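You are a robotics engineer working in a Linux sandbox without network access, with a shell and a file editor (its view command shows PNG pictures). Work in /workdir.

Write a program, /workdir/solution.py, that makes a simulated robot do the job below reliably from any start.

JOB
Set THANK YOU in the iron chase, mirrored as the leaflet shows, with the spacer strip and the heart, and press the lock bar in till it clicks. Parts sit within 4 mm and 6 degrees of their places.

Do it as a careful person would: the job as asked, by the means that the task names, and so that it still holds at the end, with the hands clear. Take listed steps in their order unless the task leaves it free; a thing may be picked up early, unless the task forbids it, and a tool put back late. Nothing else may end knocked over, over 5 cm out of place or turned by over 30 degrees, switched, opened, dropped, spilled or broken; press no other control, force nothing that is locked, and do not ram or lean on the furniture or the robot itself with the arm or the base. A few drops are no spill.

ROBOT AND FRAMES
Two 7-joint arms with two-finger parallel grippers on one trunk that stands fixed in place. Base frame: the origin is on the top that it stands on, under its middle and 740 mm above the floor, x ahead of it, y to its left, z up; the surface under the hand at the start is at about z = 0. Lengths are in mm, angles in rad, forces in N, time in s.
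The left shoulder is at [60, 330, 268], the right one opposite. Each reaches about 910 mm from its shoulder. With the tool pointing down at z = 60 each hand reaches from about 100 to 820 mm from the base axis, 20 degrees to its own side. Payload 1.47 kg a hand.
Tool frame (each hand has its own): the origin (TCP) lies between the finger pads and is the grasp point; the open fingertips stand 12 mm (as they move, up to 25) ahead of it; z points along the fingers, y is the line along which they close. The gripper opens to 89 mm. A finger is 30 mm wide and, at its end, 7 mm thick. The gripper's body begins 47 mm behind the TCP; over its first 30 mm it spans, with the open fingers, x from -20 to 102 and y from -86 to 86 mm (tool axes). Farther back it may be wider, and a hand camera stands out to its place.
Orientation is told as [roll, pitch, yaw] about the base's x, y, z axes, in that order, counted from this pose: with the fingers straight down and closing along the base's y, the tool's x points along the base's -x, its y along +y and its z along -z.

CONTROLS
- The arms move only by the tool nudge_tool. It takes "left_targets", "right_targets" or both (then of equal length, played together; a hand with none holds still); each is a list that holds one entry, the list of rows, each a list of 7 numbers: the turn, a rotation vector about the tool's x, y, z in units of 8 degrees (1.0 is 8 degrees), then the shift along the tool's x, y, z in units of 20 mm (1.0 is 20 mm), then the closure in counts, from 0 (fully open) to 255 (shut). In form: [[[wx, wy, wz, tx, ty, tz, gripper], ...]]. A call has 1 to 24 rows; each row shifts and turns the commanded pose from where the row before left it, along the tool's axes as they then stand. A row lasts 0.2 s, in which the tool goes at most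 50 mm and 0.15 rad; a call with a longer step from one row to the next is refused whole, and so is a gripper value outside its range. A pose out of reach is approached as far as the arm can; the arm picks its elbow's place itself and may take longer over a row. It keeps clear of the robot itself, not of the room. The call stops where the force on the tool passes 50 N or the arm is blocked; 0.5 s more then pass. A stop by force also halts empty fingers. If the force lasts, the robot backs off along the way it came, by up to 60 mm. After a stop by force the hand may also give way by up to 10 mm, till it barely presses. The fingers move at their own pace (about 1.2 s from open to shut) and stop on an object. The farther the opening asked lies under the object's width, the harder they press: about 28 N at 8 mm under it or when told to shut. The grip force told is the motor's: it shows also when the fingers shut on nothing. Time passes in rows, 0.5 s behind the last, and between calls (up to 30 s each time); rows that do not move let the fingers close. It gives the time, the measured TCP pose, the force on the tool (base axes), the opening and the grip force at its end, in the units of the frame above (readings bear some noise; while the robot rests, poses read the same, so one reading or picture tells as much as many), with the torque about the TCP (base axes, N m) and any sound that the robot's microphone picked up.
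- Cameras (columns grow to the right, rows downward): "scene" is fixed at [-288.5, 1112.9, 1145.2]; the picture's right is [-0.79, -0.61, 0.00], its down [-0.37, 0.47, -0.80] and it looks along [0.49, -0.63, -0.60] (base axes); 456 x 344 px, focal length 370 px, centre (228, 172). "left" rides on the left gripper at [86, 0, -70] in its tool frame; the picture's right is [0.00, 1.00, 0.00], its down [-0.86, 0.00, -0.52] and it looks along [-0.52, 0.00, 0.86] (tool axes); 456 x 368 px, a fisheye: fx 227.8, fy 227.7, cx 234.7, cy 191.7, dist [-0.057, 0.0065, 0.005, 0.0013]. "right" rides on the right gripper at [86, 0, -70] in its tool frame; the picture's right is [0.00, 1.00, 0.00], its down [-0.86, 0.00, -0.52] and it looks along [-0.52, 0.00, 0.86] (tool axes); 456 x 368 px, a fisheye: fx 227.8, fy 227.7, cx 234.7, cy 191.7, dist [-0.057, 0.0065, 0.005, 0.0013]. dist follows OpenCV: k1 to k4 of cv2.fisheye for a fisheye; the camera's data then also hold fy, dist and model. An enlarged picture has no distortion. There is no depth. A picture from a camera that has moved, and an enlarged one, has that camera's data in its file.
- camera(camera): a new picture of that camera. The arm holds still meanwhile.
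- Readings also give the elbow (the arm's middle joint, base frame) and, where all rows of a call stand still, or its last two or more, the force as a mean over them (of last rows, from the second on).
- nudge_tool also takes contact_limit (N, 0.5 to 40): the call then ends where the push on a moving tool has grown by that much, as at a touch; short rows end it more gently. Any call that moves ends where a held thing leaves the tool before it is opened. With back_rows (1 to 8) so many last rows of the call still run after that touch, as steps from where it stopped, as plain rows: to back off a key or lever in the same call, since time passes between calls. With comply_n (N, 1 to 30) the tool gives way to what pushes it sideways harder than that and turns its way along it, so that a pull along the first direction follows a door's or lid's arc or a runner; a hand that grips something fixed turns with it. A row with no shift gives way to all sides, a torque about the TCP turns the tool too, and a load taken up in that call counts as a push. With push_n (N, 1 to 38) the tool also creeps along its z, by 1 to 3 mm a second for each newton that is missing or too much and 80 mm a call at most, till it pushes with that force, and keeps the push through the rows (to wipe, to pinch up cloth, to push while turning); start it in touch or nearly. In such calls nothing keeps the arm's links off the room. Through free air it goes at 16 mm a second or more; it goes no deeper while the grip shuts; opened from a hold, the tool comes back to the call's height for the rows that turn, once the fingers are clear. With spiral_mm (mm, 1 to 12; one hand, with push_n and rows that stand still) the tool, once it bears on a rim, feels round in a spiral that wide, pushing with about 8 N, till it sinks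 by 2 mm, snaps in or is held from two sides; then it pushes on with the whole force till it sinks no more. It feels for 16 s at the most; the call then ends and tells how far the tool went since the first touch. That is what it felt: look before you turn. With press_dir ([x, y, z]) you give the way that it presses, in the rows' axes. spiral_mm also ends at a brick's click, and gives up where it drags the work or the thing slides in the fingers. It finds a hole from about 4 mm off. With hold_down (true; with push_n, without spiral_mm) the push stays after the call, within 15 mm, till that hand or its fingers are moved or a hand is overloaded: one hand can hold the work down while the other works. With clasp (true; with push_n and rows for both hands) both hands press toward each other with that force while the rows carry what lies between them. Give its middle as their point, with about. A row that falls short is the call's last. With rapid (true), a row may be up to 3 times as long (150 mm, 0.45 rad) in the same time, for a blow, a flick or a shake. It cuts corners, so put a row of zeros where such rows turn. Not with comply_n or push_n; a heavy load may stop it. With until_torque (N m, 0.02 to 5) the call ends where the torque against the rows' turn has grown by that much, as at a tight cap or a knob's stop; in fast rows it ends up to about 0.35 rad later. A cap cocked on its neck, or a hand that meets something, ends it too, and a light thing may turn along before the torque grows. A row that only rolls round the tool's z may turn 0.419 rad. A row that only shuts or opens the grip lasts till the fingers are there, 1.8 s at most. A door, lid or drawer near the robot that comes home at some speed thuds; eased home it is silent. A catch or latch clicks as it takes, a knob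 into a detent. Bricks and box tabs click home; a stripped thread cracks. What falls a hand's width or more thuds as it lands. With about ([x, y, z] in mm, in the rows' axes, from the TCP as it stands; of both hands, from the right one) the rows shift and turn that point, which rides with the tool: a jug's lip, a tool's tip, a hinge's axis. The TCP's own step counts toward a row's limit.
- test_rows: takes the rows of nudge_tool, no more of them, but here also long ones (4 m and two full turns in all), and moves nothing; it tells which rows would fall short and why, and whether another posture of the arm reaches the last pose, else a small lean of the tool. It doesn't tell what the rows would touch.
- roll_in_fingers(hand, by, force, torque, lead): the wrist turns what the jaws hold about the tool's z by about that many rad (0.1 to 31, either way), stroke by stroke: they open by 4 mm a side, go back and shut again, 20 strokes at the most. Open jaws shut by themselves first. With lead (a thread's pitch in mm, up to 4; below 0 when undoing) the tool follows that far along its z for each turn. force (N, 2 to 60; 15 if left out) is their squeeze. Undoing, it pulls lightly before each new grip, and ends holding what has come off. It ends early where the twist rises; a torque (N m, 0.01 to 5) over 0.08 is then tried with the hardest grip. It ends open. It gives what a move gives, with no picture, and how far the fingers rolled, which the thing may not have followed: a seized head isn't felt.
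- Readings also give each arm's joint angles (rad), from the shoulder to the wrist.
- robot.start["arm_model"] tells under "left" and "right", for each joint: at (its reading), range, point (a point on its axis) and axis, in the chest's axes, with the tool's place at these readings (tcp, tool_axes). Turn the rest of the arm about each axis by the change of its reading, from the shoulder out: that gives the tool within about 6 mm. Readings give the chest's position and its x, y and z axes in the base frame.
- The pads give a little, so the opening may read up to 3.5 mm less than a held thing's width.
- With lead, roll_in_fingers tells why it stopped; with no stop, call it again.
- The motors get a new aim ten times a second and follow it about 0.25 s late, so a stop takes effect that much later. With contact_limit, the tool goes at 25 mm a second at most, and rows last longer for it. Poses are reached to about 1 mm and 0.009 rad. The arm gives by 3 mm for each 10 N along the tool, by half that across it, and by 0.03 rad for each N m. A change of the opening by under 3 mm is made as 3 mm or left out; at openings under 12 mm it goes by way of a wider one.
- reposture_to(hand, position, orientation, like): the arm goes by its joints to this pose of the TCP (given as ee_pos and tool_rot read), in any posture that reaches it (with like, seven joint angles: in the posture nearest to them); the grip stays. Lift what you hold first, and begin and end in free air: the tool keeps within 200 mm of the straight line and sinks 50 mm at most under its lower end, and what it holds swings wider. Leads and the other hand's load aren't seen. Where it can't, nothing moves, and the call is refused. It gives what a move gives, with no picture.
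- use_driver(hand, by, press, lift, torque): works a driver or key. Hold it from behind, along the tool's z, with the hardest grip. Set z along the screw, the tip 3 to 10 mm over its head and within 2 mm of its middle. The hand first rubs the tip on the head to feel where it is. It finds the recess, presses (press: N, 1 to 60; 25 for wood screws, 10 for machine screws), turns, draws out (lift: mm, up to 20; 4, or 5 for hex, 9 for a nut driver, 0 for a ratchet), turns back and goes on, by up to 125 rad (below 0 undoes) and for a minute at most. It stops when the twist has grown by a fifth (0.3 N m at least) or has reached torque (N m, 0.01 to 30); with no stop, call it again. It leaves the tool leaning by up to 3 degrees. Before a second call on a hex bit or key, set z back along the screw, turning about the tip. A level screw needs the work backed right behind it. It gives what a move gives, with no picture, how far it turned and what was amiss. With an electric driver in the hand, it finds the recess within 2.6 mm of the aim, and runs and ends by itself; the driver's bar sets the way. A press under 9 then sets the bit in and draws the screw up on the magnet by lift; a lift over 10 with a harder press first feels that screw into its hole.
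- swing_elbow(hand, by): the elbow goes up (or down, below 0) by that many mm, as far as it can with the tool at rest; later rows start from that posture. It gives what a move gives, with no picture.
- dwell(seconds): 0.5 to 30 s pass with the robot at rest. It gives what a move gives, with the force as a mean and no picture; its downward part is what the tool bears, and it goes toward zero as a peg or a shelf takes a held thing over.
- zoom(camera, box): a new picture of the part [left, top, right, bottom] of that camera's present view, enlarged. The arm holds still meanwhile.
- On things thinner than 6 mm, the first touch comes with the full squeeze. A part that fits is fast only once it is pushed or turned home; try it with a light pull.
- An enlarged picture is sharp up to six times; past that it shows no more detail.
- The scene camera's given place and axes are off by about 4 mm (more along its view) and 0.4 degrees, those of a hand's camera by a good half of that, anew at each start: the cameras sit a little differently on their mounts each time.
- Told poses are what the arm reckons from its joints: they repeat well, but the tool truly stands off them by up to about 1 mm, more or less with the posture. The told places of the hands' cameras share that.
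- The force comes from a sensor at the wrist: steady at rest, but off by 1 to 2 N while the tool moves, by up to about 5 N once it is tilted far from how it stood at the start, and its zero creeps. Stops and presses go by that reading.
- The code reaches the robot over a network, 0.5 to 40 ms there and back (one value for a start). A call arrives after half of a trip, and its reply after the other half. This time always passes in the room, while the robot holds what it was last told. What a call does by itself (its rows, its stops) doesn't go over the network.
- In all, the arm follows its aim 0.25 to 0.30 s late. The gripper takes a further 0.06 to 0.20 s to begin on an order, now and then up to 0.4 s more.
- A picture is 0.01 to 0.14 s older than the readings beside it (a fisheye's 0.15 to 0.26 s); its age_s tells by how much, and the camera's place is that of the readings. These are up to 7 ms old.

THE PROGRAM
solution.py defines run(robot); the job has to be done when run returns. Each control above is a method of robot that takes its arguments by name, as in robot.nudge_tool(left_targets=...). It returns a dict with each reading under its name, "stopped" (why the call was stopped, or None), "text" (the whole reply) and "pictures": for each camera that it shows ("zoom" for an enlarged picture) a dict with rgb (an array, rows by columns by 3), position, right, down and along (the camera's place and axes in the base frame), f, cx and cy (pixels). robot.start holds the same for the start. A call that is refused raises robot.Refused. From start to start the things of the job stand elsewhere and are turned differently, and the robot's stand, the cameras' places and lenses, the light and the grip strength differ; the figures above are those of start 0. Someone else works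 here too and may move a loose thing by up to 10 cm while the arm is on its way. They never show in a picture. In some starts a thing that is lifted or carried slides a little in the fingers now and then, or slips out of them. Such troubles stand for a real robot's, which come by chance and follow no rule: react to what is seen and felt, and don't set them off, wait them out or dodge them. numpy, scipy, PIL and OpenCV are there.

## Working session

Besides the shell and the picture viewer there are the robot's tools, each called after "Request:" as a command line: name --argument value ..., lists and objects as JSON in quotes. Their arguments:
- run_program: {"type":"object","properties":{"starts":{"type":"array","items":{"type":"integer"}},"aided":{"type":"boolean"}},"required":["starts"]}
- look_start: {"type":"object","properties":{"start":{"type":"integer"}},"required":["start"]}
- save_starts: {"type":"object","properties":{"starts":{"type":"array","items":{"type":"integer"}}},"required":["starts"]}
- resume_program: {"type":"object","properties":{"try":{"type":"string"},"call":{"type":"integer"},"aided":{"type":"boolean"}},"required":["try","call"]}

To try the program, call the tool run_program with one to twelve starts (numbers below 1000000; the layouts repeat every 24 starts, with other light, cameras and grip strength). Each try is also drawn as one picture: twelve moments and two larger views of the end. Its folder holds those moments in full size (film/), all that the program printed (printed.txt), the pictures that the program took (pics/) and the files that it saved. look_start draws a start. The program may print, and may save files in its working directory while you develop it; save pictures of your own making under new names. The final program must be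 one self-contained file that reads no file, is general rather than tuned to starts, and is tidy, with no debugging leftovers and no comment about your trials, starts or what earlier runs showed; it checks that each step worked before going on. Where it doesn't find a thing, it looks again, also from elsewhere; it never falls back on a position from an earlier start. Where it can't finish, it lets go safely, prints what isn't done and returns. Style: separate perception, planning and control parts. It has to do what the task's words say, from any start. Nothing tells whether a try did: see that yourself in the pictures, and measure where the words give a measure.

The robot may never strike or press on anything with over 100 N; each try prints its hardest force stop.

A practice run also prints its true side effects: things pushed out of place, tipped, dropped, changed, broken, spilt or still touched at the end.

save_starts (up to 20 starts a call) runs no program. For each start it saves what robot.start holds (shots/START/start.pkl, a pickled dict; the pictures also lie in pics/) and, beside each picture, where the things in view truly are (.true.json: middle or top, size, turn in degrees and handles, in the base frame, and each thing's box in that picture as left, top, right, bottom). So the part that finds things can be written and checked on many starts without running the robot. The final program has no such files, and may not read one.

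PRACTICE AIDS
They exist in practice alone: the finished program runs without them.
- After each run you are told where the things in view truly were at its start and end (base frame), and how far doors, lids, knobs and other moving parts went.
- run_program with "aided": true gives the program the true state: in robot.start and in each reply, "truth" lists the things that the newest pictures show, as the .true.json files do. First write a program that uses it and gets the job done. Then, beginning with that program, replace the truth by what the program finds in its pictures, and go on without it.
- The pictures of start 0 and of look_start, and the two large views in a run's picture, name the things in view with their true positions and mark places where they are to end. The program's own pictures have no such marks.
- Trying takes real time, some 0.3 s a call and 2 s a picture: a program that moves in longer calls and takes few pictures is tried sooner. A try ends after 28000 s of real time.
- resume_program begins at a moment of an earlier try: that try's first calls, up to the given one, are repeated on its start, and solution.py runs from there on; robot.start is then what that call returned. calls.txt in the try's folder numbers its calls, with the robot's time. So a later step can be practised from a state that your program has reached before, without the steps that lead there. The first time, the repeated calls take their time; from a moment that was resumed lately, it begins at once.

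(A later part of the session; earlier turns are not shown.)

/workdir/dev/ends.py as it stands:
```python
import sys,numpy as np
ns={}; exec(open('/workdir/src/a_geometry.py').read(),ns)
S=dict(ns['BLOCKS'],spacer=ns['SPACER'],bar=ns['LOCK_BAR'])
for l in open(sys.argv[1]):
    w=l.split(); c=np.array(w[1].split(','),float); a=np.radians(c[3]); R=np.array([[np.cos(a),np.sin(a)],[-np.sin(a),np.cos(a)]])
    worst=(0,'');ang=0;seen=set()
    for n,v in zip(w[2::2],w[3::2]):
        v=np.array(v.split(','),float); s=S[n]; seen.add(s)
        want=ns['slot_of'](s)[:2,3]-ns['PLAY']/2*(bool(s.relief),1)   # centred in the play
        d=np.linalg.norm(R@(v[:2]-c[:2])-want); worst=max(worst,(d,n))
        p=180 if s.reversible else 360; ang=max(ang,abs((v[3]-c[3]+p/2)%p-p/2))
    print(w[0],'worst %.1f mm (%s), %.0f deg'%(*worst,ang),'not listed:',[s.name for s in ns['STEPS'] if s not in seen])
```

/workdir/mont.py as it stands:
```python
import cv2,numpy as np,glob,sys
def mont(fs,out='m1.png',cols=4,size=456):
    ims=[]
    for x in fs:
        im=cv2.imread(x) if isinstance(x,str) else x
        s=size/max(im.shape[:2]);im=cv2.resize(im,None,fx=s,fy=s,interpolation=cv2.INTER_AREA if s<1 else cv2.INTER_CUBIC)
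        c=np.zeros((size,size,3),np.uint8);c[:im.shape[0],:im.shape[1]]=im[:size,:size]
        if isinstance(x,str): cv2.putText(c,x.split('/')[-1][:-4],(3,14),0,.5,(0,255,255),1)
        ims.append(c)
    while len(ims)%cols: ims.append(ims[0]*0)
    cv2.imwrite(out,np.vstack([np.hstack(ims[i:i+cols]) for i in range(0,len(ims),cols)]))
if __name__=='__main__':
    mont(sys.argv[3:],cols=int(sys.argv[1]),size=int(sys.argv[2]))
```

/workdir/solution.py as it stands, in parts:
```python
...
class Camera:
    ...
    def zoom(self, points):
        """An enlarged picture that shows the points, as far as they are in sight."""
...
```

Request:
run_program --starts '[224,225,226,227,228,229,230,231,232,233,234,235]' --aided false

```text
start 224: the program ran to its end; ended at 766 s after 530 calls; force stops 0; side effects: none; picture: runs/059_start224/film.png
truly, at the start (base frame, mm): iron chase middle [238.0, 29.0, 18.0], turned -82.0 degrees; letter t block middle [453.0, 453.0, 20.0], turned -43.0 degrees; letter h block middle [500.0, -67.0, 20.0], turned 146.0 degrees; letter a block middle [195.0, 326.0, 17.0], turned -40.0 degrees; letter n block middle [231.0, 203.0, 20.0], turned -59.0 degrees; letter k block middle [392.0, 519.0, 18.0], turned 169.0 degrees; letter y block middle [497.0, 318.0, 20.0], turned 98.0 degrees; letter o block middle [457.0, 73.0, 20.0], turned 169.0 degrees; letter u block middle [213.0, -105.0, 20.0], turned -66.0 degrees; heart block middle [419.0, -33.0, 20.0], turned -153.0 degrees; spacer strip middle [400.0, 198.0, 17.0], turned 49.0 degrees; lock bar middle [200.0, 499.0, 15.0], turned -42.0 degrees; letter l block middle [360.0, 410.0, 20.0], turned -100.0 degrees; green work mat middle [360.0, 50.0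, 4.0], turned -90.0 degrees; letter e block middle [275.0, 270.0, 20.0], turned -86.0 degrees; wood type leaflet middle [638.0, 241.0, 133.0], turned -89.0 degrees
truly, at the end (base frame, mm): iron chase middle [238.0, 28.0, 18.0], turned -82.0 degrees; letter t block middle [280.0, -24.0, 24.0], turned -82.0 degrees; letter h block middle [276.0, 4.0, 24.0], turned 98.0 degrees; letter a block middle [272.0, 32.0, 24.0], turned -82.0 degrees; letter n block middle [268.0, 62.0, 24.0], turned 98.0 degrees; letter k block middle [264.0, 89.0, 24.0], turned -82.0 degrees; letter y block middle [230.0, -30.0, 24.0], turned -82.0 degrees; letter o block middle [226.0, -1.0, 24.0], turned 98.0 degrees; letter u block middle [221.0, 28.0, 24.0], turned -82.0 degrees; heart block middle [215.0, 69.0, 24.0], turned -82.0 degrees; spacer strip middle [247.0, 29.0, 21.0], turned -82.0 degrees; lock bar middle [192.0, 22.0, 23.0], turned 98.0 degrees
THANK YOU is set and locked.

start 225: the program ran to its end; ended at 891 s after 592 calls; force stops 0; side effects: none; picture: runs/059_start225/film.png
truly, at the start (base frame, mm): iron chase middle [158.0, -42.0, 17.0], turned 173.0 degrees; letter t block middle [323.0, 386.0, 20.0], turned 45.0 degrees; letter h block middle [470.0, -29.0, 17.0], turned 68.0 degrees; letter a block middle [179.0, 598.0, 20.0], turned 159.0 degrees; letter n block middle [265.0, 352.0, 20.0], turned -10.0 degrees; letter k block middle [367.0, 238.0, 20.0], turned -103.0 degrees; letter y block middle [364.0, 467.0, 20.0], turned 1.0 degrees; letter o block middle [172.0, 483.0, 20.0], turned -29.0 degrees; letter u block middle [164.0, -159.0, 20.0], turned 124.0 degrees; heart block middle [375.0, 105.0, 20.0],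 turned 167.0 degrees; spacer strip middle [387.0, 349.0, 17.0], turned -86.0 degrees; lock bar middle [337.0, 639.0, 16.0], turned 4.0 degrees; green work mat middle [310.0, 200.0, 4.0], turned -90.0 degrees; letter l block middle [310.0, 560.0, 20.0], turned -100.0 degrees; receipt printer plug middle [770.0, 30.0, 186.0], turned 90.0 degrees; outlet box middle [770.0, 30.0, 172.0], turned 90.0 degrees
truly, at the end (base frame, mm): iron chase middle [157.0, -43.0, 17.0], turned 173.0 degrees; letter t block middle [95.0, -70.0, 18.0], turned 173.0 degrees; letter h block middle [123.0, -73.0, 21.0], turned 173.0 degrees; letter a block middle [151.0, -76.0, 23.0], turned 173.0 degrees; letter n block middle [180.0, -80.0, 25.0], turned -7.0 degrees; letter k block middle [208.0, -83.0, 28.0], turned 173.0 degrees; letter y block middle [102.0, -19.0, 19.0], turned 173.0 degrees; letter o block middle [131.0, -23.0, 21.0], turned -7.0 degrees; letter u block middle [160.0, -26.0, 24.0], turned 173.0 degrees; heart block middle [200.0, -31.0, 27.0], turned 173.0 degrees; spacer strip middle [154.0, -51.0, 21.0], turned -7.0 degrees; lock bar middle [162.0, 4.0, 23.0], turned 174.0 degrees; letter l block middle [310.0, 560.0, 20.0], turned -100.0 degrees
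Again: the Y slipped out.
Again: the lock bar slipped out.
Again: the lock bar is not where it was.
THANK YOU is set and locked.

start 226: the program ran to its end; ended at 749 s after 516 calls; force stops 0; side effects: none; picture: runs/059_start226/film.png
truly, at the start (base frame, mm): iron chase middle [252.0, 67.0, 18.0], turned -172.0 degrees; letter t block middle [335.0, 303.0, 20.0], turned 97.0 degrees; letter h block middle [428.0, -64.0, 20.0], turned -29.0 degrees; letter a block middle [206.0, 501.0, 19.0], turned -65.0 degrees; letter n block middle [259.0, -82.0, 20.0], turned 38.0 degrees; letter k block middle [194.0, 400.0, 19.0], turned 81.0 degrees; letter y block middle [383.0, 85.0, 20.0], turned 69.0 degrees; letter o block middle [307.0, 490.0, 20.0], turned -64.0 degrees; letter u block middle [220.0, -404.0, 20.0], turned -128.0 degrees; heart block middle [542.0, -226.0, 12.0], turned 174.0 degrees; spacer strip middle [469.0, 112.0, 17.0], turned -124.0 degrees; lock bar middle [484.0, 465.0, 16.0], turned 86.0 degrees; letter e block middle [265.0, 255.0, 20.0], turned -86.0 degrees; letter l block middle [349.0, 395.0, 20.0], turned -100.0 degrees; green work mat middle [351.0, 35.0, 4.0], turned -90.0 degrees; wood type leaflet middle [629.0, 294.0, 133.0], turned -90.0 degrees
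truly, at the end (base frame, mm): iron chase middle [252.0, 67.0, 18.0], turned -172.0 degrees; letter t block middle [200.0, 25.0, 24.0], turned -172.0 degrees; letter h block middle [227.0, 29.0, 24.0], turned 8.0 degrees; letter a block middle [256.0, 33.0, 24.0], turned -172.0 degrees; letter n block middle [285.0, 37.0, 24.0], turned -172.0 degrees; letter k block middle [314.0, 41.0, 24.0], turned -172.0 degrees; letter y block middle [193.0, 75.0, 24.0], turned -172.0 degrees; letter o block middle [222.0, 80.0, 24.0], turned 8.0 degrees; letter u block middle [251.0, 84.0, 24.0], turned -172.0 degrees; heart block middle [291.0, 90.0, 24.0], turned -172.0 degrees; spacer strip middle [252.0, 58.0, 21.0], turned 8.0 degrees; lock bar middle [245.0, 113.0, 23.0], turned 8.0 degrees
Again: the arm does not get there.
THANK YOU is set and locked.

start 227: the program ran to its end; ended at 800 s after 527 calls; force stops 0; side effects: none; picture: runs/059_start227/film.png
truly, at the start (base frame, mm): iron chase middle [179.0, 29.0, 18.0], turned -110.0 degrees; letter t block middle [405.0, 104.0, 20.0], turned 46.0 degrees; letter h block middle [411.0, -110.0, 20.0], turned -79.0 degrees; letter a block middle [448.0, 453.0, 20.0], turned -19.0 degrees; letter n block middle [140.0, 187.0, 16.0], turned 73.0 degrees; letter k block middle [189.0, 403.0, 20.0], turned 9.0 degrees; letter y block middle [438.0, 263.0, 20.0], turned -85.0 degrees; letter o block middle [424.0, 356.0, 20.0], turned -109.0 degrees; letter u block middle [176.0, -400.0, 20.0], turned -46.0 degrees; heart block middle [476.0, -331.0, 17.0], turned -122.0 degrees; spacer strip middle [336.0, 215.0, 17.0], turned -1.0 degrees; lock bar middle [349.0, 506.0, 16.0],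 turned 29.0 degrees; wood type leaflet middle [584.0, 240.0, 133.0], turned -90.0 degrees; letter e block middle [225.0, 270.0, 20.0], turned -86.0 degrees; letter l block middle [310.0, 410.0, 20.0], turned -100.0 degrees; green work mat middle [310.0, 50.0, 4.0], turned -90.0 degrees
truly, at the end (base frame, mm): iron chase middle [179.0, 28.0, 18.0], turned -110.0 degrees; letter t block middle [192.0, -37.0, 24.0], turned -110.0 degrees; letter h block middle [201.0, -11.0, 24.0], turned 70.0 degrees; letter a block middle [211.0, 16.0, 24.0], turned -110.0 degrees; letter n block middle [221.0, 43.0, 24.0], turned -110.0 degrees; letter k block middle [231.0, 70.0, 24.0], turned -110.0 degrees; letter y block middle [144.0, -19.0, 24.0], turned -110.0 degrees; letter o block middle [154.0, 9.0, 24.0], turned 70.0 degrees; letter u block middle [164.0, 36.0, 24.0], turned -110.0 degrees; heart block middle [178.0, 74.0, 24.0], turned -110.0 degrees; spacer strip middle [188.0, 25.0, 21.0], turned -110.0 degrees; lock bar middle [135.0, 45.0, 23.0], turned 70.0 degrees
Again: the A is not where it was.
THANK YOU is set and locked.

start 228: the program ran to its end; ended at 897 s after 580 calls; force stops 0; side effects: none; picture: runs/059_start228/film.png
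truly, at the start (base frame, mm): iron chase middle [244.0, 169.0, 18.0], turned 103.0 degrees; letter t block middle [195.0, 426.0, 17.0], turned -119.0 degrees; letter h block middle [378.0, -18.0, 20.0], turned -166.0 degrees; letter a block middle [345.0, 308.0, 20.0], turned 8.0 degrees; letter n block middle [310.0, 23.0, 20.0], turned 31.0 degrees; letter k block middle [194.0, 347.0, 17.0], turned 44.0 degrees; letter y block middle [494.0, 282.0, 20.0], turned -129.0 degrees; letter o block middle [251.0, 579.0, 20.0], turned 105.0 degrees; letter u block middle [176.0, -135.0, 15.0], turned 60.0 degrees; heart block middle [483.0, -79.0, 20.0], turned -129.0 degrees; spacer strip middle [417.0, 361.0, 17.0], turned 10.0 degrees; lock bar middle [251.0, 493.0, 16.0], turned -176.0 degrees; wood type leaflet middle [634.0, 340.0, 133.0], turned -90.0 degrees; green work mat middle [354.0, 149.0, 4.0], turned -90.0 degrees; letter l block middle [356.0, 509.0, 20.0], turned -100.0 degrees; letter e block middle [270.0, 370.0, 20.0], turned -86.0 degrees
truly, at the end (base frame, mm): iron chase middle [243.0, 169.0, 18.0], turned 103.0 degrees; letter t block middle [198.0, 218.0, 24.0], turned 103.0 degrees; letter h block middle [204.0, 191.0, 24.0], turned -77.0 degrees; letter a block middle [210.0, 163.0, 24.0], turned 103.0 degrees; letter n block middle [216.0, 134.0, 24.0], turned 103.0 degrees; letter k block middle [223.0, 107.0, 24.0], turned 103.0 degrees; letter y block middle [248.0, 228.0, 24.0], turned 103.0 degrees; letter o block middle [254.0, 199.0, 24.0], turned 103.0 degrees; letter u block middle [260.0, 171.0, 24.0], turned 103.0 degrees; heart block middle [270.0, 130.0, 24.0], turned 103.0 degrees; spacer strip middle [235.0, 167.0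, 21.0], turned -77.0 degrees; lock bar middle [289.0, 180.0, 23.0], turned -77.0 degrees
Again: the fingers missed the K.
THANK YOU is set and locked.

start 229: the program ran to its end; ended at 1034 s after 684 calls; force stops 0; side effects: none; picture: runs/059_start229/film.png
truly, at the start (base frame, mm): iron chase middle [173.0, -492.0, 18.0], turned 179.0 degrees; letter t block middle [160.0, 93.0, 20.0], turned -146.0 degrees; letter h block middle [355.0, -410.0, 20.0], turned -100.0 degrees; letter a block middle [147.0, 219.0, 18.0], turned 101.0 degrees; letter n block middle [249.0, -377.0, 20.0], turned -101.0 degrees; letter k block middle [166.0, -28.0, 20.0], turned -65.0 degrees; letter y block middle [216.0, 235.0, 20.0], turned 66.0 degrees; letter o block middle [418.0, 191.0, 20.0], turned 176.0 degrees; letter u block middle [159.0, -321.0, 20.0], turned 152.0 degrees; heart block middle [366.0, -502.0, 20.0], turned 94.0 degrees; spacer strip middle [359.0, -80.0, 17.0], turned 154.0 degrees; lock bar middle [309.0, 48.0, 16.0], turned 85.0 degrees; wood type leaflet middle [584.0, 70.0, 133.0], turned -89.0 degrees; letter e block middle [218.0, 23.0, 20.0], turned -87.0 degrees; letter l block middle [305.0, 161.0, 20.0], turned -101.0 degrees; green work mat middle [300.0, -198.0, 4.0], turned -91.0 degrees
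truly, at the end (base frame, mm): iron chase middle [172.0, -492.0, 18.0], turned 179.0 degrees; letter t block middle [114.0, -525.0, 24.0], turned 179.0 degrees; letter h block middle [142.0, -526.0, 24.0], turned -1.0 degrees; letter a block middle [171.0, -526.0, 24.0], turned 179.0 degrees; letter n block middle [200.0, -527.0, 24.0], turned 179.0 degrees; letter k block middle [228.0, -527.0, 24.0], turned 179.0 degrees; letter y block middle [116.0, -474.0, 24.0], turned 179.0 degrees; letter o block middle [145.0, -475.0, 24.0], turned -1.0 degrees; letter u block middle [174.0, -475.0, 24.0], turned 179.0 degrees; heart block middle [215.0, -476.0, 24.0], turned 179.0 degrees; spacer strip middle [171.0, -501.0, 21.0], turned 179.0 degrees; lock bar middle [173.0, -445.0, 23.0], turned 179.0 degrees
Again: the arm was held up.
Again: the H does not lie right in its slot.
Again: the N is not where it was.
Again: the Y has slid too far in the fingers.
Again: the arm was held up.
Again: the arm does not get there.
Again: the arm does not get there.
Again: the arm does not get there.
Again: the arm does not get there.
Again: the arm does not get there.
Again: the arm does not get there.
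Again: the arm does not get there.
Again: the U slipped out.
THANK YOU is set and locked.

start 230: the program ran to its end; ended at 811 s after 539 calls; force stops 0; side effects: none; picture: runs/059_start230/film.png
truly, at the start (base frame, mm): iron chase middle [190.0, 21.0, 18.0], turned -168.0 degrees; letter t block middle [299.0, 196.0, 20.0], turned 105.0 degrees; letter h block middle [380.0, -312.0, 20.0], turned 153.0 degrees; letter a block middle [360.0, 178.0, 20.0], turned 15.0 degrees; letter n block middle [238.0, 136.0, 20.0], turned -79.0 degrees; letter k block middle [291.0, 288.0, 20.0], turned -48.0 degrees; letter y block middle [443.0, 390.0, 20.0], turned -130.0 degrees; letter o block middle [236.0, 546.0, 20.0], turned 22.0 degrees; letter u block middle [85.0, -187.0, 12.0], turned -44.0 degrees; heart block middle [475.0, -86.0, 17.0], turned 57.0 degrees; spacer strip middle [411.0, 282.0, 17.0], turned 119.0 degrees; lock bar middle [257.0, 436.0, 16.0], turned 96.0 degrees; receipt printer plug middle [770.0, -70.0, 186.0], turned 90.0 degrees; outlet box middle [770.0, -70.0, 172.0], turned 90.0 degrees; green work mat middle [310.0, 100.0, 4.0], turned -90.0 degrees; wood type leaflet middle [584.0, 290.0, 133.0], turned -90.0 degrees
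truly, at the end (base frame, mm): iron chase middle [190.0, 21.0, 18.0], turned -168.0 degrees; letter t block middle [141.0, -25.0, 24.0], turned -168.0 degrees; letter h block middle [168.0, -19.0, 24.0], turned -168.0 degrees; letter a block middle [196.0, -13.0, 24.0], turned -168.0 degrees; letter n block middle [225.0, -7.0, 24.0], turned 12.0 degrees; letter k block middle [252.0, -1.0, 24.0], turned -168.0 degrees; letter y block middle [131.0, 25.0, 24.0], turned -168.0 degrees; letter o block middle [160.0, 32.0, 24.0], turned 12.0 degrees; letter u block middle [188.0, 38.0, 24.0], turned -168.0 degrees; heart block middle [228.0, 46.0, 24.0], turned -168.0 degrees; spacer strip middle [191.0, 12.0, 21.0], turned -168.0 degrees; lock bar middle [180.0, 67.0, 23.0], turned -168.0 degrees
THANK YOU is set and locked.

start 231: the program ran to its end; ended at 798 s after 558 calls; force stops 0; side effects: none; picture: runs/059_start231/film.png
truly, at the start (base frame, mm): iron chase middle [180.0, 97.0, 18.0], turned 2.0 degrees; letter t block middle [157.0, 478.0, 17.0], turned -20.0 degrees; letter h block middle [476.0, 31.0, 17.0], turned 89.0 degrees; letter a block middle [158.0, 583.0, 18.0], turned 172.0 degrees; letter n block middle [88.0, 223.0, 12.0], turned -55.0 degrees; letter k block middle [320.0, 626.0, 20.0], turned 7.0 degrees; letter y block middle [240.0, 648.0, 20.0], turned 84.0 degrees; letter o block middle [238.0, 382.0, 20.0], turned 12.0 degrees; letter u block middle [237.0, -43.0, 20.0], turned 27.0 degrees; heart block middle [480.0, -50.0, 17.0], turned -32.0 degrees; spacer strip middle [279.0, 476.0, 17.0], turned -7.0 degrees; lock bar middle [452.0, 622.0, 16.0], turned 87.0 degrees; receipt printer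 plug middle [770.0, 30.0, 186.0], turned 90.0 degrees; outlet box middle [770.0, 30.0, 172.0], turned 90.0 degrees; letter l block middle [315.0, 575.0, 20.0], turned -100.0 degrees; green work mat middle [314.0, 215.0, 4.0], turned -90.0 degrees
truly, at the end (base frame, mm): iron chase middle [180.0, 97.0, 18.0], turned 2.0 degrees; letter t block middle [237.0, 133.0, 24.0], turned 2.0 degrees; letter h block middle [209.0, 132.0, 24.0], turned 2.0 degrees; letter a block middle [180.0, 132.0, 24.0], turned 2.0 degrees; letter k block middle [122.0, 130.0, 24.0], turned 2.0 degrees; letter y block middle [237.0, 82.0, 24.0], turned 1.0 degrees; letter o block middle [208.0, 81.0, 24.0], turned 1.0 degrees; letter u block middle [179.0, 79.0, 24.0], turned 1.0 degrees; heart block middle [138.0, 79.0, 24.0], turned 1.0 degrees; spacer strip middle [181.0, 106.0, 21.0], turned 2.0 degrees; lock bar middle [182.0, 50.0, 23.0], turned 2.0 degrees; letter l block middle [315.0, 575.0, 20.0], turned -100.0 degrees
Again: the lock bar slipped out.
THANK YOU is set and locked.

start 232: the program ran to its end; ended at 885 s after 586 calls; force stops 0; side effects: none; picture: runs/059_start232/film.png
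truly, at the start (base frame, mm): iron chase middle [183.0, 62.0, 18.0], turned -137.0 degrees; letter t block middle [448.0, 116.0, 20.0], turned -168.0 degrees; letter h block middle [402.0, -337.0, 20.0], turned 3.0 degrees; letter a block middle [261.0, 331.0, 20.0], turned 95.0 degrees; letter n block middle [145.0, -114.0, 17.0], turned -64.0 degrees; letter k block middle [422.0, 359.0, 20.0], turned -62.0 degrees; letter y block middle [151.0, 260.0, 17.0], turned 7.0 degrees; letter o block middle [233.0, 490.0, 20.0], turned 73.0 degrees; letter u block middle [32.0, -112.0, 12.0], turned 108.0 degrees; heart block middle [483.0, -235.0, 16.0], turned 63.0 degrees; spacer strip middle [408.0, 237.0, 17.0], turned -116.0 degrees; lock bar middle [421.0, 464.0, 16.0], turned -127.0 degrees; letter l block middle [310.0, 410.0, 20.0], turned -100.0 degrees; letter e block middle [225.0, 270.0, 20.0], turned -86.0 degrees; wood type leaflet middle [584.0, 240.0, 133.0], turned -90.0 degrees; receipt printer plug middle [770.0, -120.0, 186.0], turned 90.0 degrees
truly, at the end (base frame, mm): iron chase middle [183.0, 62.0, 18.0], turned -137.0 degrees; letter t block middle [164.0, -2.0, 24.0], turned -137.0 degrees; letter h block middle [184.0, 16.0, 24.0], turned 43.0 degrees; letter a block middle [206.0, 36.0, 24.0], turned -137.0 degrees; letter n block middle [227.0, 56.0, 24.0], turned 43.0 degrees; letter k block middle [247.0, 75.0, 24.0], turned -137.0 degrees; letter y block middle [130.0, 36.0, 24.0], turned -137.0 degrees; letter o block middle [152.0, 56.0, 24.0], turned 43.0 degrees; letter u block middle [173.0, 75.0, 24.0], turned -137.0 degrees; heart block middle [203.0, 103.0, 24.0], turned -137.0 degrees; spacer strip middle [188.0,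 55.0, 21.0], turned 43.0 degrees; lock bar middle [151.0, 96.0, 23.0], turned 43.0 degrees
Again: the fingers missed the U.
THANK YOU is set and locked.

start 233: the program ran to its end; ended at 894 s after 612 calls; force stops 0; side effects: none; picture: runs/059_start233/film.png
truly, at the start (base frame, mm): iron chase middle [247.0, 163.0, 18.0], turned -113.0 degrees; letter t block middle [441.0, 257.0, 20.0], turned 167.0 degrees; letter h block middle [368.0, -83.0, 20.0], turned 10.0 degrees; letter a block middle [179.0, 552.0, 20.0], turned -69.0 degrees; letter n block middle [235.0, 349.0, 20.0], turned 53.0 degrees; letter k block middle [446.0, 472.0, 20.0], turned -156.0 degrees; letter y block middle [334.0, 443.0, 20.0], turned -147.0 degrees; letter o block middle [380.0, 272.0, 20.0], turned 14.0 degrees; letter u block middle [173.0, -155.0, 20.0], turned -32.0 degrees; heart block middle [421.0, 91.0, 20.0], turned -76.0 degrees; spacer strip middle [182.0, 417.0, 17.0], turned 94.0 degrees; lock bar middle [220.0, 646.0, 16.0], turned 159.0 degrees; receipt printer plug middle [770.0, 30.0, 186.0], turned 90.0 degrees; outlet box middle [770.0, 30.0, 172.0], turned 90.0 degrees; green work mat middle [318.0, 221.0, 4.0], turned -90.0 degrees; butterfly seal box middle [821.0, 161.0, 180.0], turned -89.0 degrees
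truly, at the end (base frame, mm): iron chase middle [247.0, 163.0, 18.0], turned -113.0 degrees; letter t block middle [256.0, 97.0, 24.0], turned -113.0 degrees; letter h block middle [267.0, 122.0, 24.0], turned -113.0 degrees; letter a block middle [278.0, 149.0, 24.0], turned -113.0 degrees; letter n block middle [290.0, 176.0, 24.0], turned -113.0 degrees; letter k block middle [300.0, 202.0, 24.0], turned -113.0 degrees; letter y block middle [210.0, 117.0, 24.0], turned -113.0 degrees; letter o block middle [221.0, 144.0, 24.0], turned -113.0 degrees; letter u block middle [232.0, 171.0, 24.0], turned -113.0 degrees; heart block middle [248.0, 209.0, 24.0], turned -113.0 degrees; spacer strip middle [255.0, 159.0, 21.0], turned -113.0 degrees; lock bar middle [204.0, 181.0, 23.0], turned 67.0 degrees; letter l block middle [316.0, 581.0, 20.0], turned -99.0 degrees
Again: the arm was held up.
Again: the arm does not get there.
Again: the arm does not get there.
Again: the arm does not get there.
Again: the arm does not get there.
Again: the arm does not get there.
Again: the arm does not get there.
Again: the arm does not get there.
Again: the lock bar has slid too far in the fingers.
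THANK YOU is set and locked.

start 234: the program ran to its end; ended at 952 s after 630 calls; force stops 0; side effects: none; picture: runs/059_start234/film.png
truly, at the start (base frame, mm): iron chase middle [236.0, 150.0, 18.0], turned 117.0 degrees; letter t block middle [491.0, 246.0, 20.0], turned -148.0 degrees; letter h block middle [338.0, -111.0, 20.0], turned -78.0 degrees; letter a block middle [291.0, 566.0, 20.0], turned 48.0 degrees; letter n block middle [317.0, 291.0, 20.0], turned -113.0 degrees; letter k block middle [382.0, 296.0, 20.0], turned -40.0 degrees; letter y block middle [198.0, 426.0, 17.0], turned 30.0 degrees; letter o block middle [338.0, 373.0, 20.0], turned 13.0 degrees; letter u block middle [240.0, -94.0, 20.0], turned 115.0 degrees; heart block middle [333.0, -37.0, 20.0], turned -129.0 degrees; spacer strip middle [435.0, 320.0, 17.0], turned -86.0 degrees; lock bar middle [480.0, 449.0, 16.0], turned 100.0 degrees; letter l block middle [360.0, 510.0, 20.0], turned -100.0 degrees; green work mat middle [360.0, 150.0, 4.0], turned -90.0 degrees; letter e block middle [275.0, 370.0, 20.0], turned -86.0 degrees; wood type leaflet middle [631.0, 327.0, 133.0], turned -91.0 degrees
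truly, at the end (base frame, mm): iron chase middle [236.0, 150.0, 18.0], turned 117.0 degrees; letter t block middle [179.0, 186.0, 24.0], turned 117.0 degrees; letter h block middle [192.0, 161.0, 24.0], turned -63.0 degrees; letter a block middle [205.0, 136.0, 24.0], turned 117.0 degrees; letter n block middle [218.0, 109.0, 24.0], turned -63.0 degrees; letter k block middle [231.0, 85.0, 24.0], turned 117.0 degrees; letter y block middle [225.0, 208.0, 24.0], turned 117.0 degrees; letter o block middle [239.0, 182.0, 24.0], turned -63.0 degrees; letter u block middle [252.0, 156.0, 24.0], turned 117.0 degrees; heart block middle [270.0, 120.0, 24.0], turned 117.0 degrees; spacer strip middle [228.0, 147.0, 21.0], turned -63.0 degrees; lock bar middle [278.0, 172.0, 23.0], turned -63.0 degrees
Again: the arm does not get there.
Again: something lies where the Y was to go.
Again: the lock bar slipped out.
THANK YOU is set and locked.

start 235: the program ran to its end; ended at 775 s after 530 calls; force stops 0; side effects: none; picture: runs/059_start235/film.png
truly, at the start (base frame, mm): iron chase middle [161.0, -26.0, 18.0], turned 102.0 degrees; letter t block middle [168.0, 600.0, 20.0], turned 19.0 degrees; letter h block middle [309.0, 66.0, 20.0], turned -172.0 degrees; letter a block middle [220.0, 521.0, 20.0], turned -98.0 degrees; letter n block middle [173.0, 266.0, 20.0], turned -130.0 degrees; letter k block middle [446.0, 428.0, 20.0], turned 88.0 degrees; letter y block middle [387.0, 489.0, 20.0], turned 158.0 degrees; letter o block middle [162.0, 498.0, 20.0], turned -22.0 degrees; letter u block middle [11.0, -140.0, 12.0], turned 171.0 degrees; heart block middle [471.0, -94.0, 18.0], turned 52.0 degrees; spacer strip middle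 [369.0, 335.0, 17.0], turned -53.0 degrees; lock bar middle [334.0, 643.0, 16.0], turned -9.0 degrees; green work mat middle [310.0, 200.0, 4.0], turned -90.0 degrees; receipt printer plug middle [770.0, 30.0, 186.0], turned 90.0 degrees; letter l block middle [310.0, 560.0, 20.0], turned -100.0 degrees; outlet box middle [770.0, 30.0, 172.0], turned 90.0 degrees
truly, at the end (base frame, mm): iron chase middle [159.0, -26.0, 18.0], turned 102.0 degrees; letter t block middle [114.0, 23.0, 24.0], turned 102.0 degrees; letter h block middle [120.0, -4.0, 24.0], turned -78.0 degrees; letter a block middle [126.0, -32.0, 24.0], turned 102.0 degrees; letter n block middle [132.0, -61.0, 24.0], turned -78.0 degrees; letter k block middle [138.0, -88.0, 24.0], turned 102.0 degrees; letter y block middle [164.0, 33.0, 24.0], turned 102.0 degrees; letter o block middle [170.0, 5.0, 24.0], turned -78.0 degrees; letter u block middle [176.0, -24.0, 24.0], turned 102.0 degrees; heart block middle [185.0, -64.0, 24.0], turned 102.0 degrees; spacer strip middle [151.0, -27.0, 21.0], turned -78.0 degrees; lock bar middle [205.0, -16.0, 23.0], turned 102.0 degrees; letter l block middle [310.0, 560.0, 20.0], turned -100.0 degrees
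Again: the Y is not where it was.
THANK YOU is set and locked.
```

```bash
cd /workdir && cat > dev/ends/059.txt <<'EOF'
224 238,28,18,-82 T 280,-24,24,-82 H 276,4,24,98 A 272,32,24,-82 N 268,62,24,98 K 264,89,24,-82 Y 230,-30,24,-82 O 226,-1,24,98 U 221,28,24,-82 heart 215,69,24,-82 spacer 247,29,21,-82 bar 192,22,23,98
225 157,-43,17,173 T 95,-70,18,173 H 123,-73,21,173 A 151,-76,23,173 N 180,-80,25,-7 K 208,-83,28,173 Y 102,-19,19,173 O 131,-23,21,-7 U 160,-26,24,173 heart 200,-31,27,173 spacer 154,-51,21,-7 bar 162,4,23,174
226 252,67,18,-172 T 200,25,24,-172 H 227,29,24,8 A 256,33,24,-172 N 285,37,24,-172 K 314,41,24,-172 Y 193,75,24,-172 O 222,80,24,8 U 251,84,24,-172 heart 291,90,24,-172 spacer 252,58,21,8 bar 245,113,23,8
227 179,28,18,-110 T 192,-37,24,-110 H 201,-11,24,70 A 211,16,24,-110 N 221,43,24,-110 K 231,70,24,-110 Y 144,-19,24,-110 O 154,9,24,70 U 164,36,24,-110 heart 178,74,24,-110 spacer 188,25,21,-110 bar 135,45,23,70
228 243,169,18,103 T 198,218,24,103 H 204,191,24,-77 A 210,163,24,103 N 216,134,24,103 K 223,107,24,103 Y 248,228,24,103 O 254,199,24,103 U 260,171,24,103 heart 270,130,24,103 spacer 235,167,21,-77 bar 289,180,23,-77
229 172,-492,18,179 T 114,-525,24,179 H 142,-526,24,-1 A 171,-526,24,179 N 200,-527,24,179 K 228,-527,24,179 Y 116,-474,24,179 O 145,-475,24,-1 U 174,-475,24,179 heart 215,-476,24,179 spacer 171,-501,21,179 bar 173,-445,23,179
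230 190,21,18,-168 T 141,-25,24,-168 H 168,-19,24,-168 A 196,-13,24,-168 N 225,-7,24,12 K 252,-1,24,-168 Y 131,25,24,-168 O 160,32,24,12 U 188,38,24,-168 heart 228,46,24,-168 spacer 191,12,21,-168 bar 180,67,23,-168
231 180,97,18,2 T 237,133,24,2 H 209,132,24,2 A 180,132,24,2 K 122,130,24,2 Y 237,82,24,1 O 208,81,24,1 U 179,79,24,1 heart 138,79,24,1 spacer 181,106,21,2 bar 182,50,23,2
232 183,62,18,-137 T 164,-2,24,-137 H 184,16,24,43 A 206,36,24,-137 N 227,56,24,43 K 247,75,24,-137 Y 130,36,24,-137 O 152,56,24,43 U 173,75,24,-137 heart 203,103,24,-137 spacer 188,55,21,43 bar 151,96,23,43
233 247,163,18,-113 T 256,97,24,-113 H 267,122,24,-113 A 278,149,24,-113 N 290,176,24,-113 K 300,202,24,-113 Y 210,117,24,-113 O 221,144,24,-113 U 232,171,24,-113 heart 248,209,24,-113 spacer 255,159,21,-113 bar 204,181,23,67
234 236,150,18,117 T 179,186,24,117 H 192,161,24,-63 A 205,136,24,117 N 218,109,24,-63 K 231,85,24,117 Y 225,208,24,117 O 239,182,24,-63 U 252,156,24,117 heart 270,120,24,117 spacer 228,147,21,-63 bar 278,172,23,-63
235 159,-26,18,102 T 114,23,24,102 H 120,-4,24,-78 A 126,-32,24,102 N 132,-61,24,-78 K 138,-88,24,102 Y 164,33,24,102 O 170,5,24,-78 U 176,-24,24,102 heart 185,-64,24,102 spacer 151,-27,21,-78 bar 205,-16,23,102
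EOF
python3 dev/ends.py dev/ends/059.txt; python3 - <<'EOF'
import glob
from mont import mont
fs=[]
for s in (231,225):
    p=sorted(glob.glob(f'runs/059_start{s}/pics/*zoom.png'),key=lambda x:int(x.split('/')[-1].split('_')[0]))
    fs+=p[-15:-13]
mont(fs,cols=4,size=380)
EOF
cmp solution.py dev/final_059.py && cmp solution.py runs/059_start235/solution.py && echo same
```

```text
224 worst 1.8 mm (O), 0 deg not listed: []
225 worst 2.2 mm (N), 1 deg not listed: []
226 worst 2.1 mm (Y), 0 deg not listed: []
227 worst 1.5 mm (spacer), 0 deg not listed: []
228 worst 1.6 mm (N), 0 deg not listed: []
229 worst 1.4 mm (O), 0 deg not listed: []
230 worst 1.7 mm (Y), 0 deg not listed: []
231 worst 1.9 mm (A), 1 deg not listed: ['N']
232 worst 1.8 mm (H), 0 deg not listed: []
233 worst 1.8 mm (Y), 0 deg not listed: []
234 worst 1.7 mm (T), 0 deg not listed: []
235 worst 1.8 mm (O), 0 deg not listed: []
same
```

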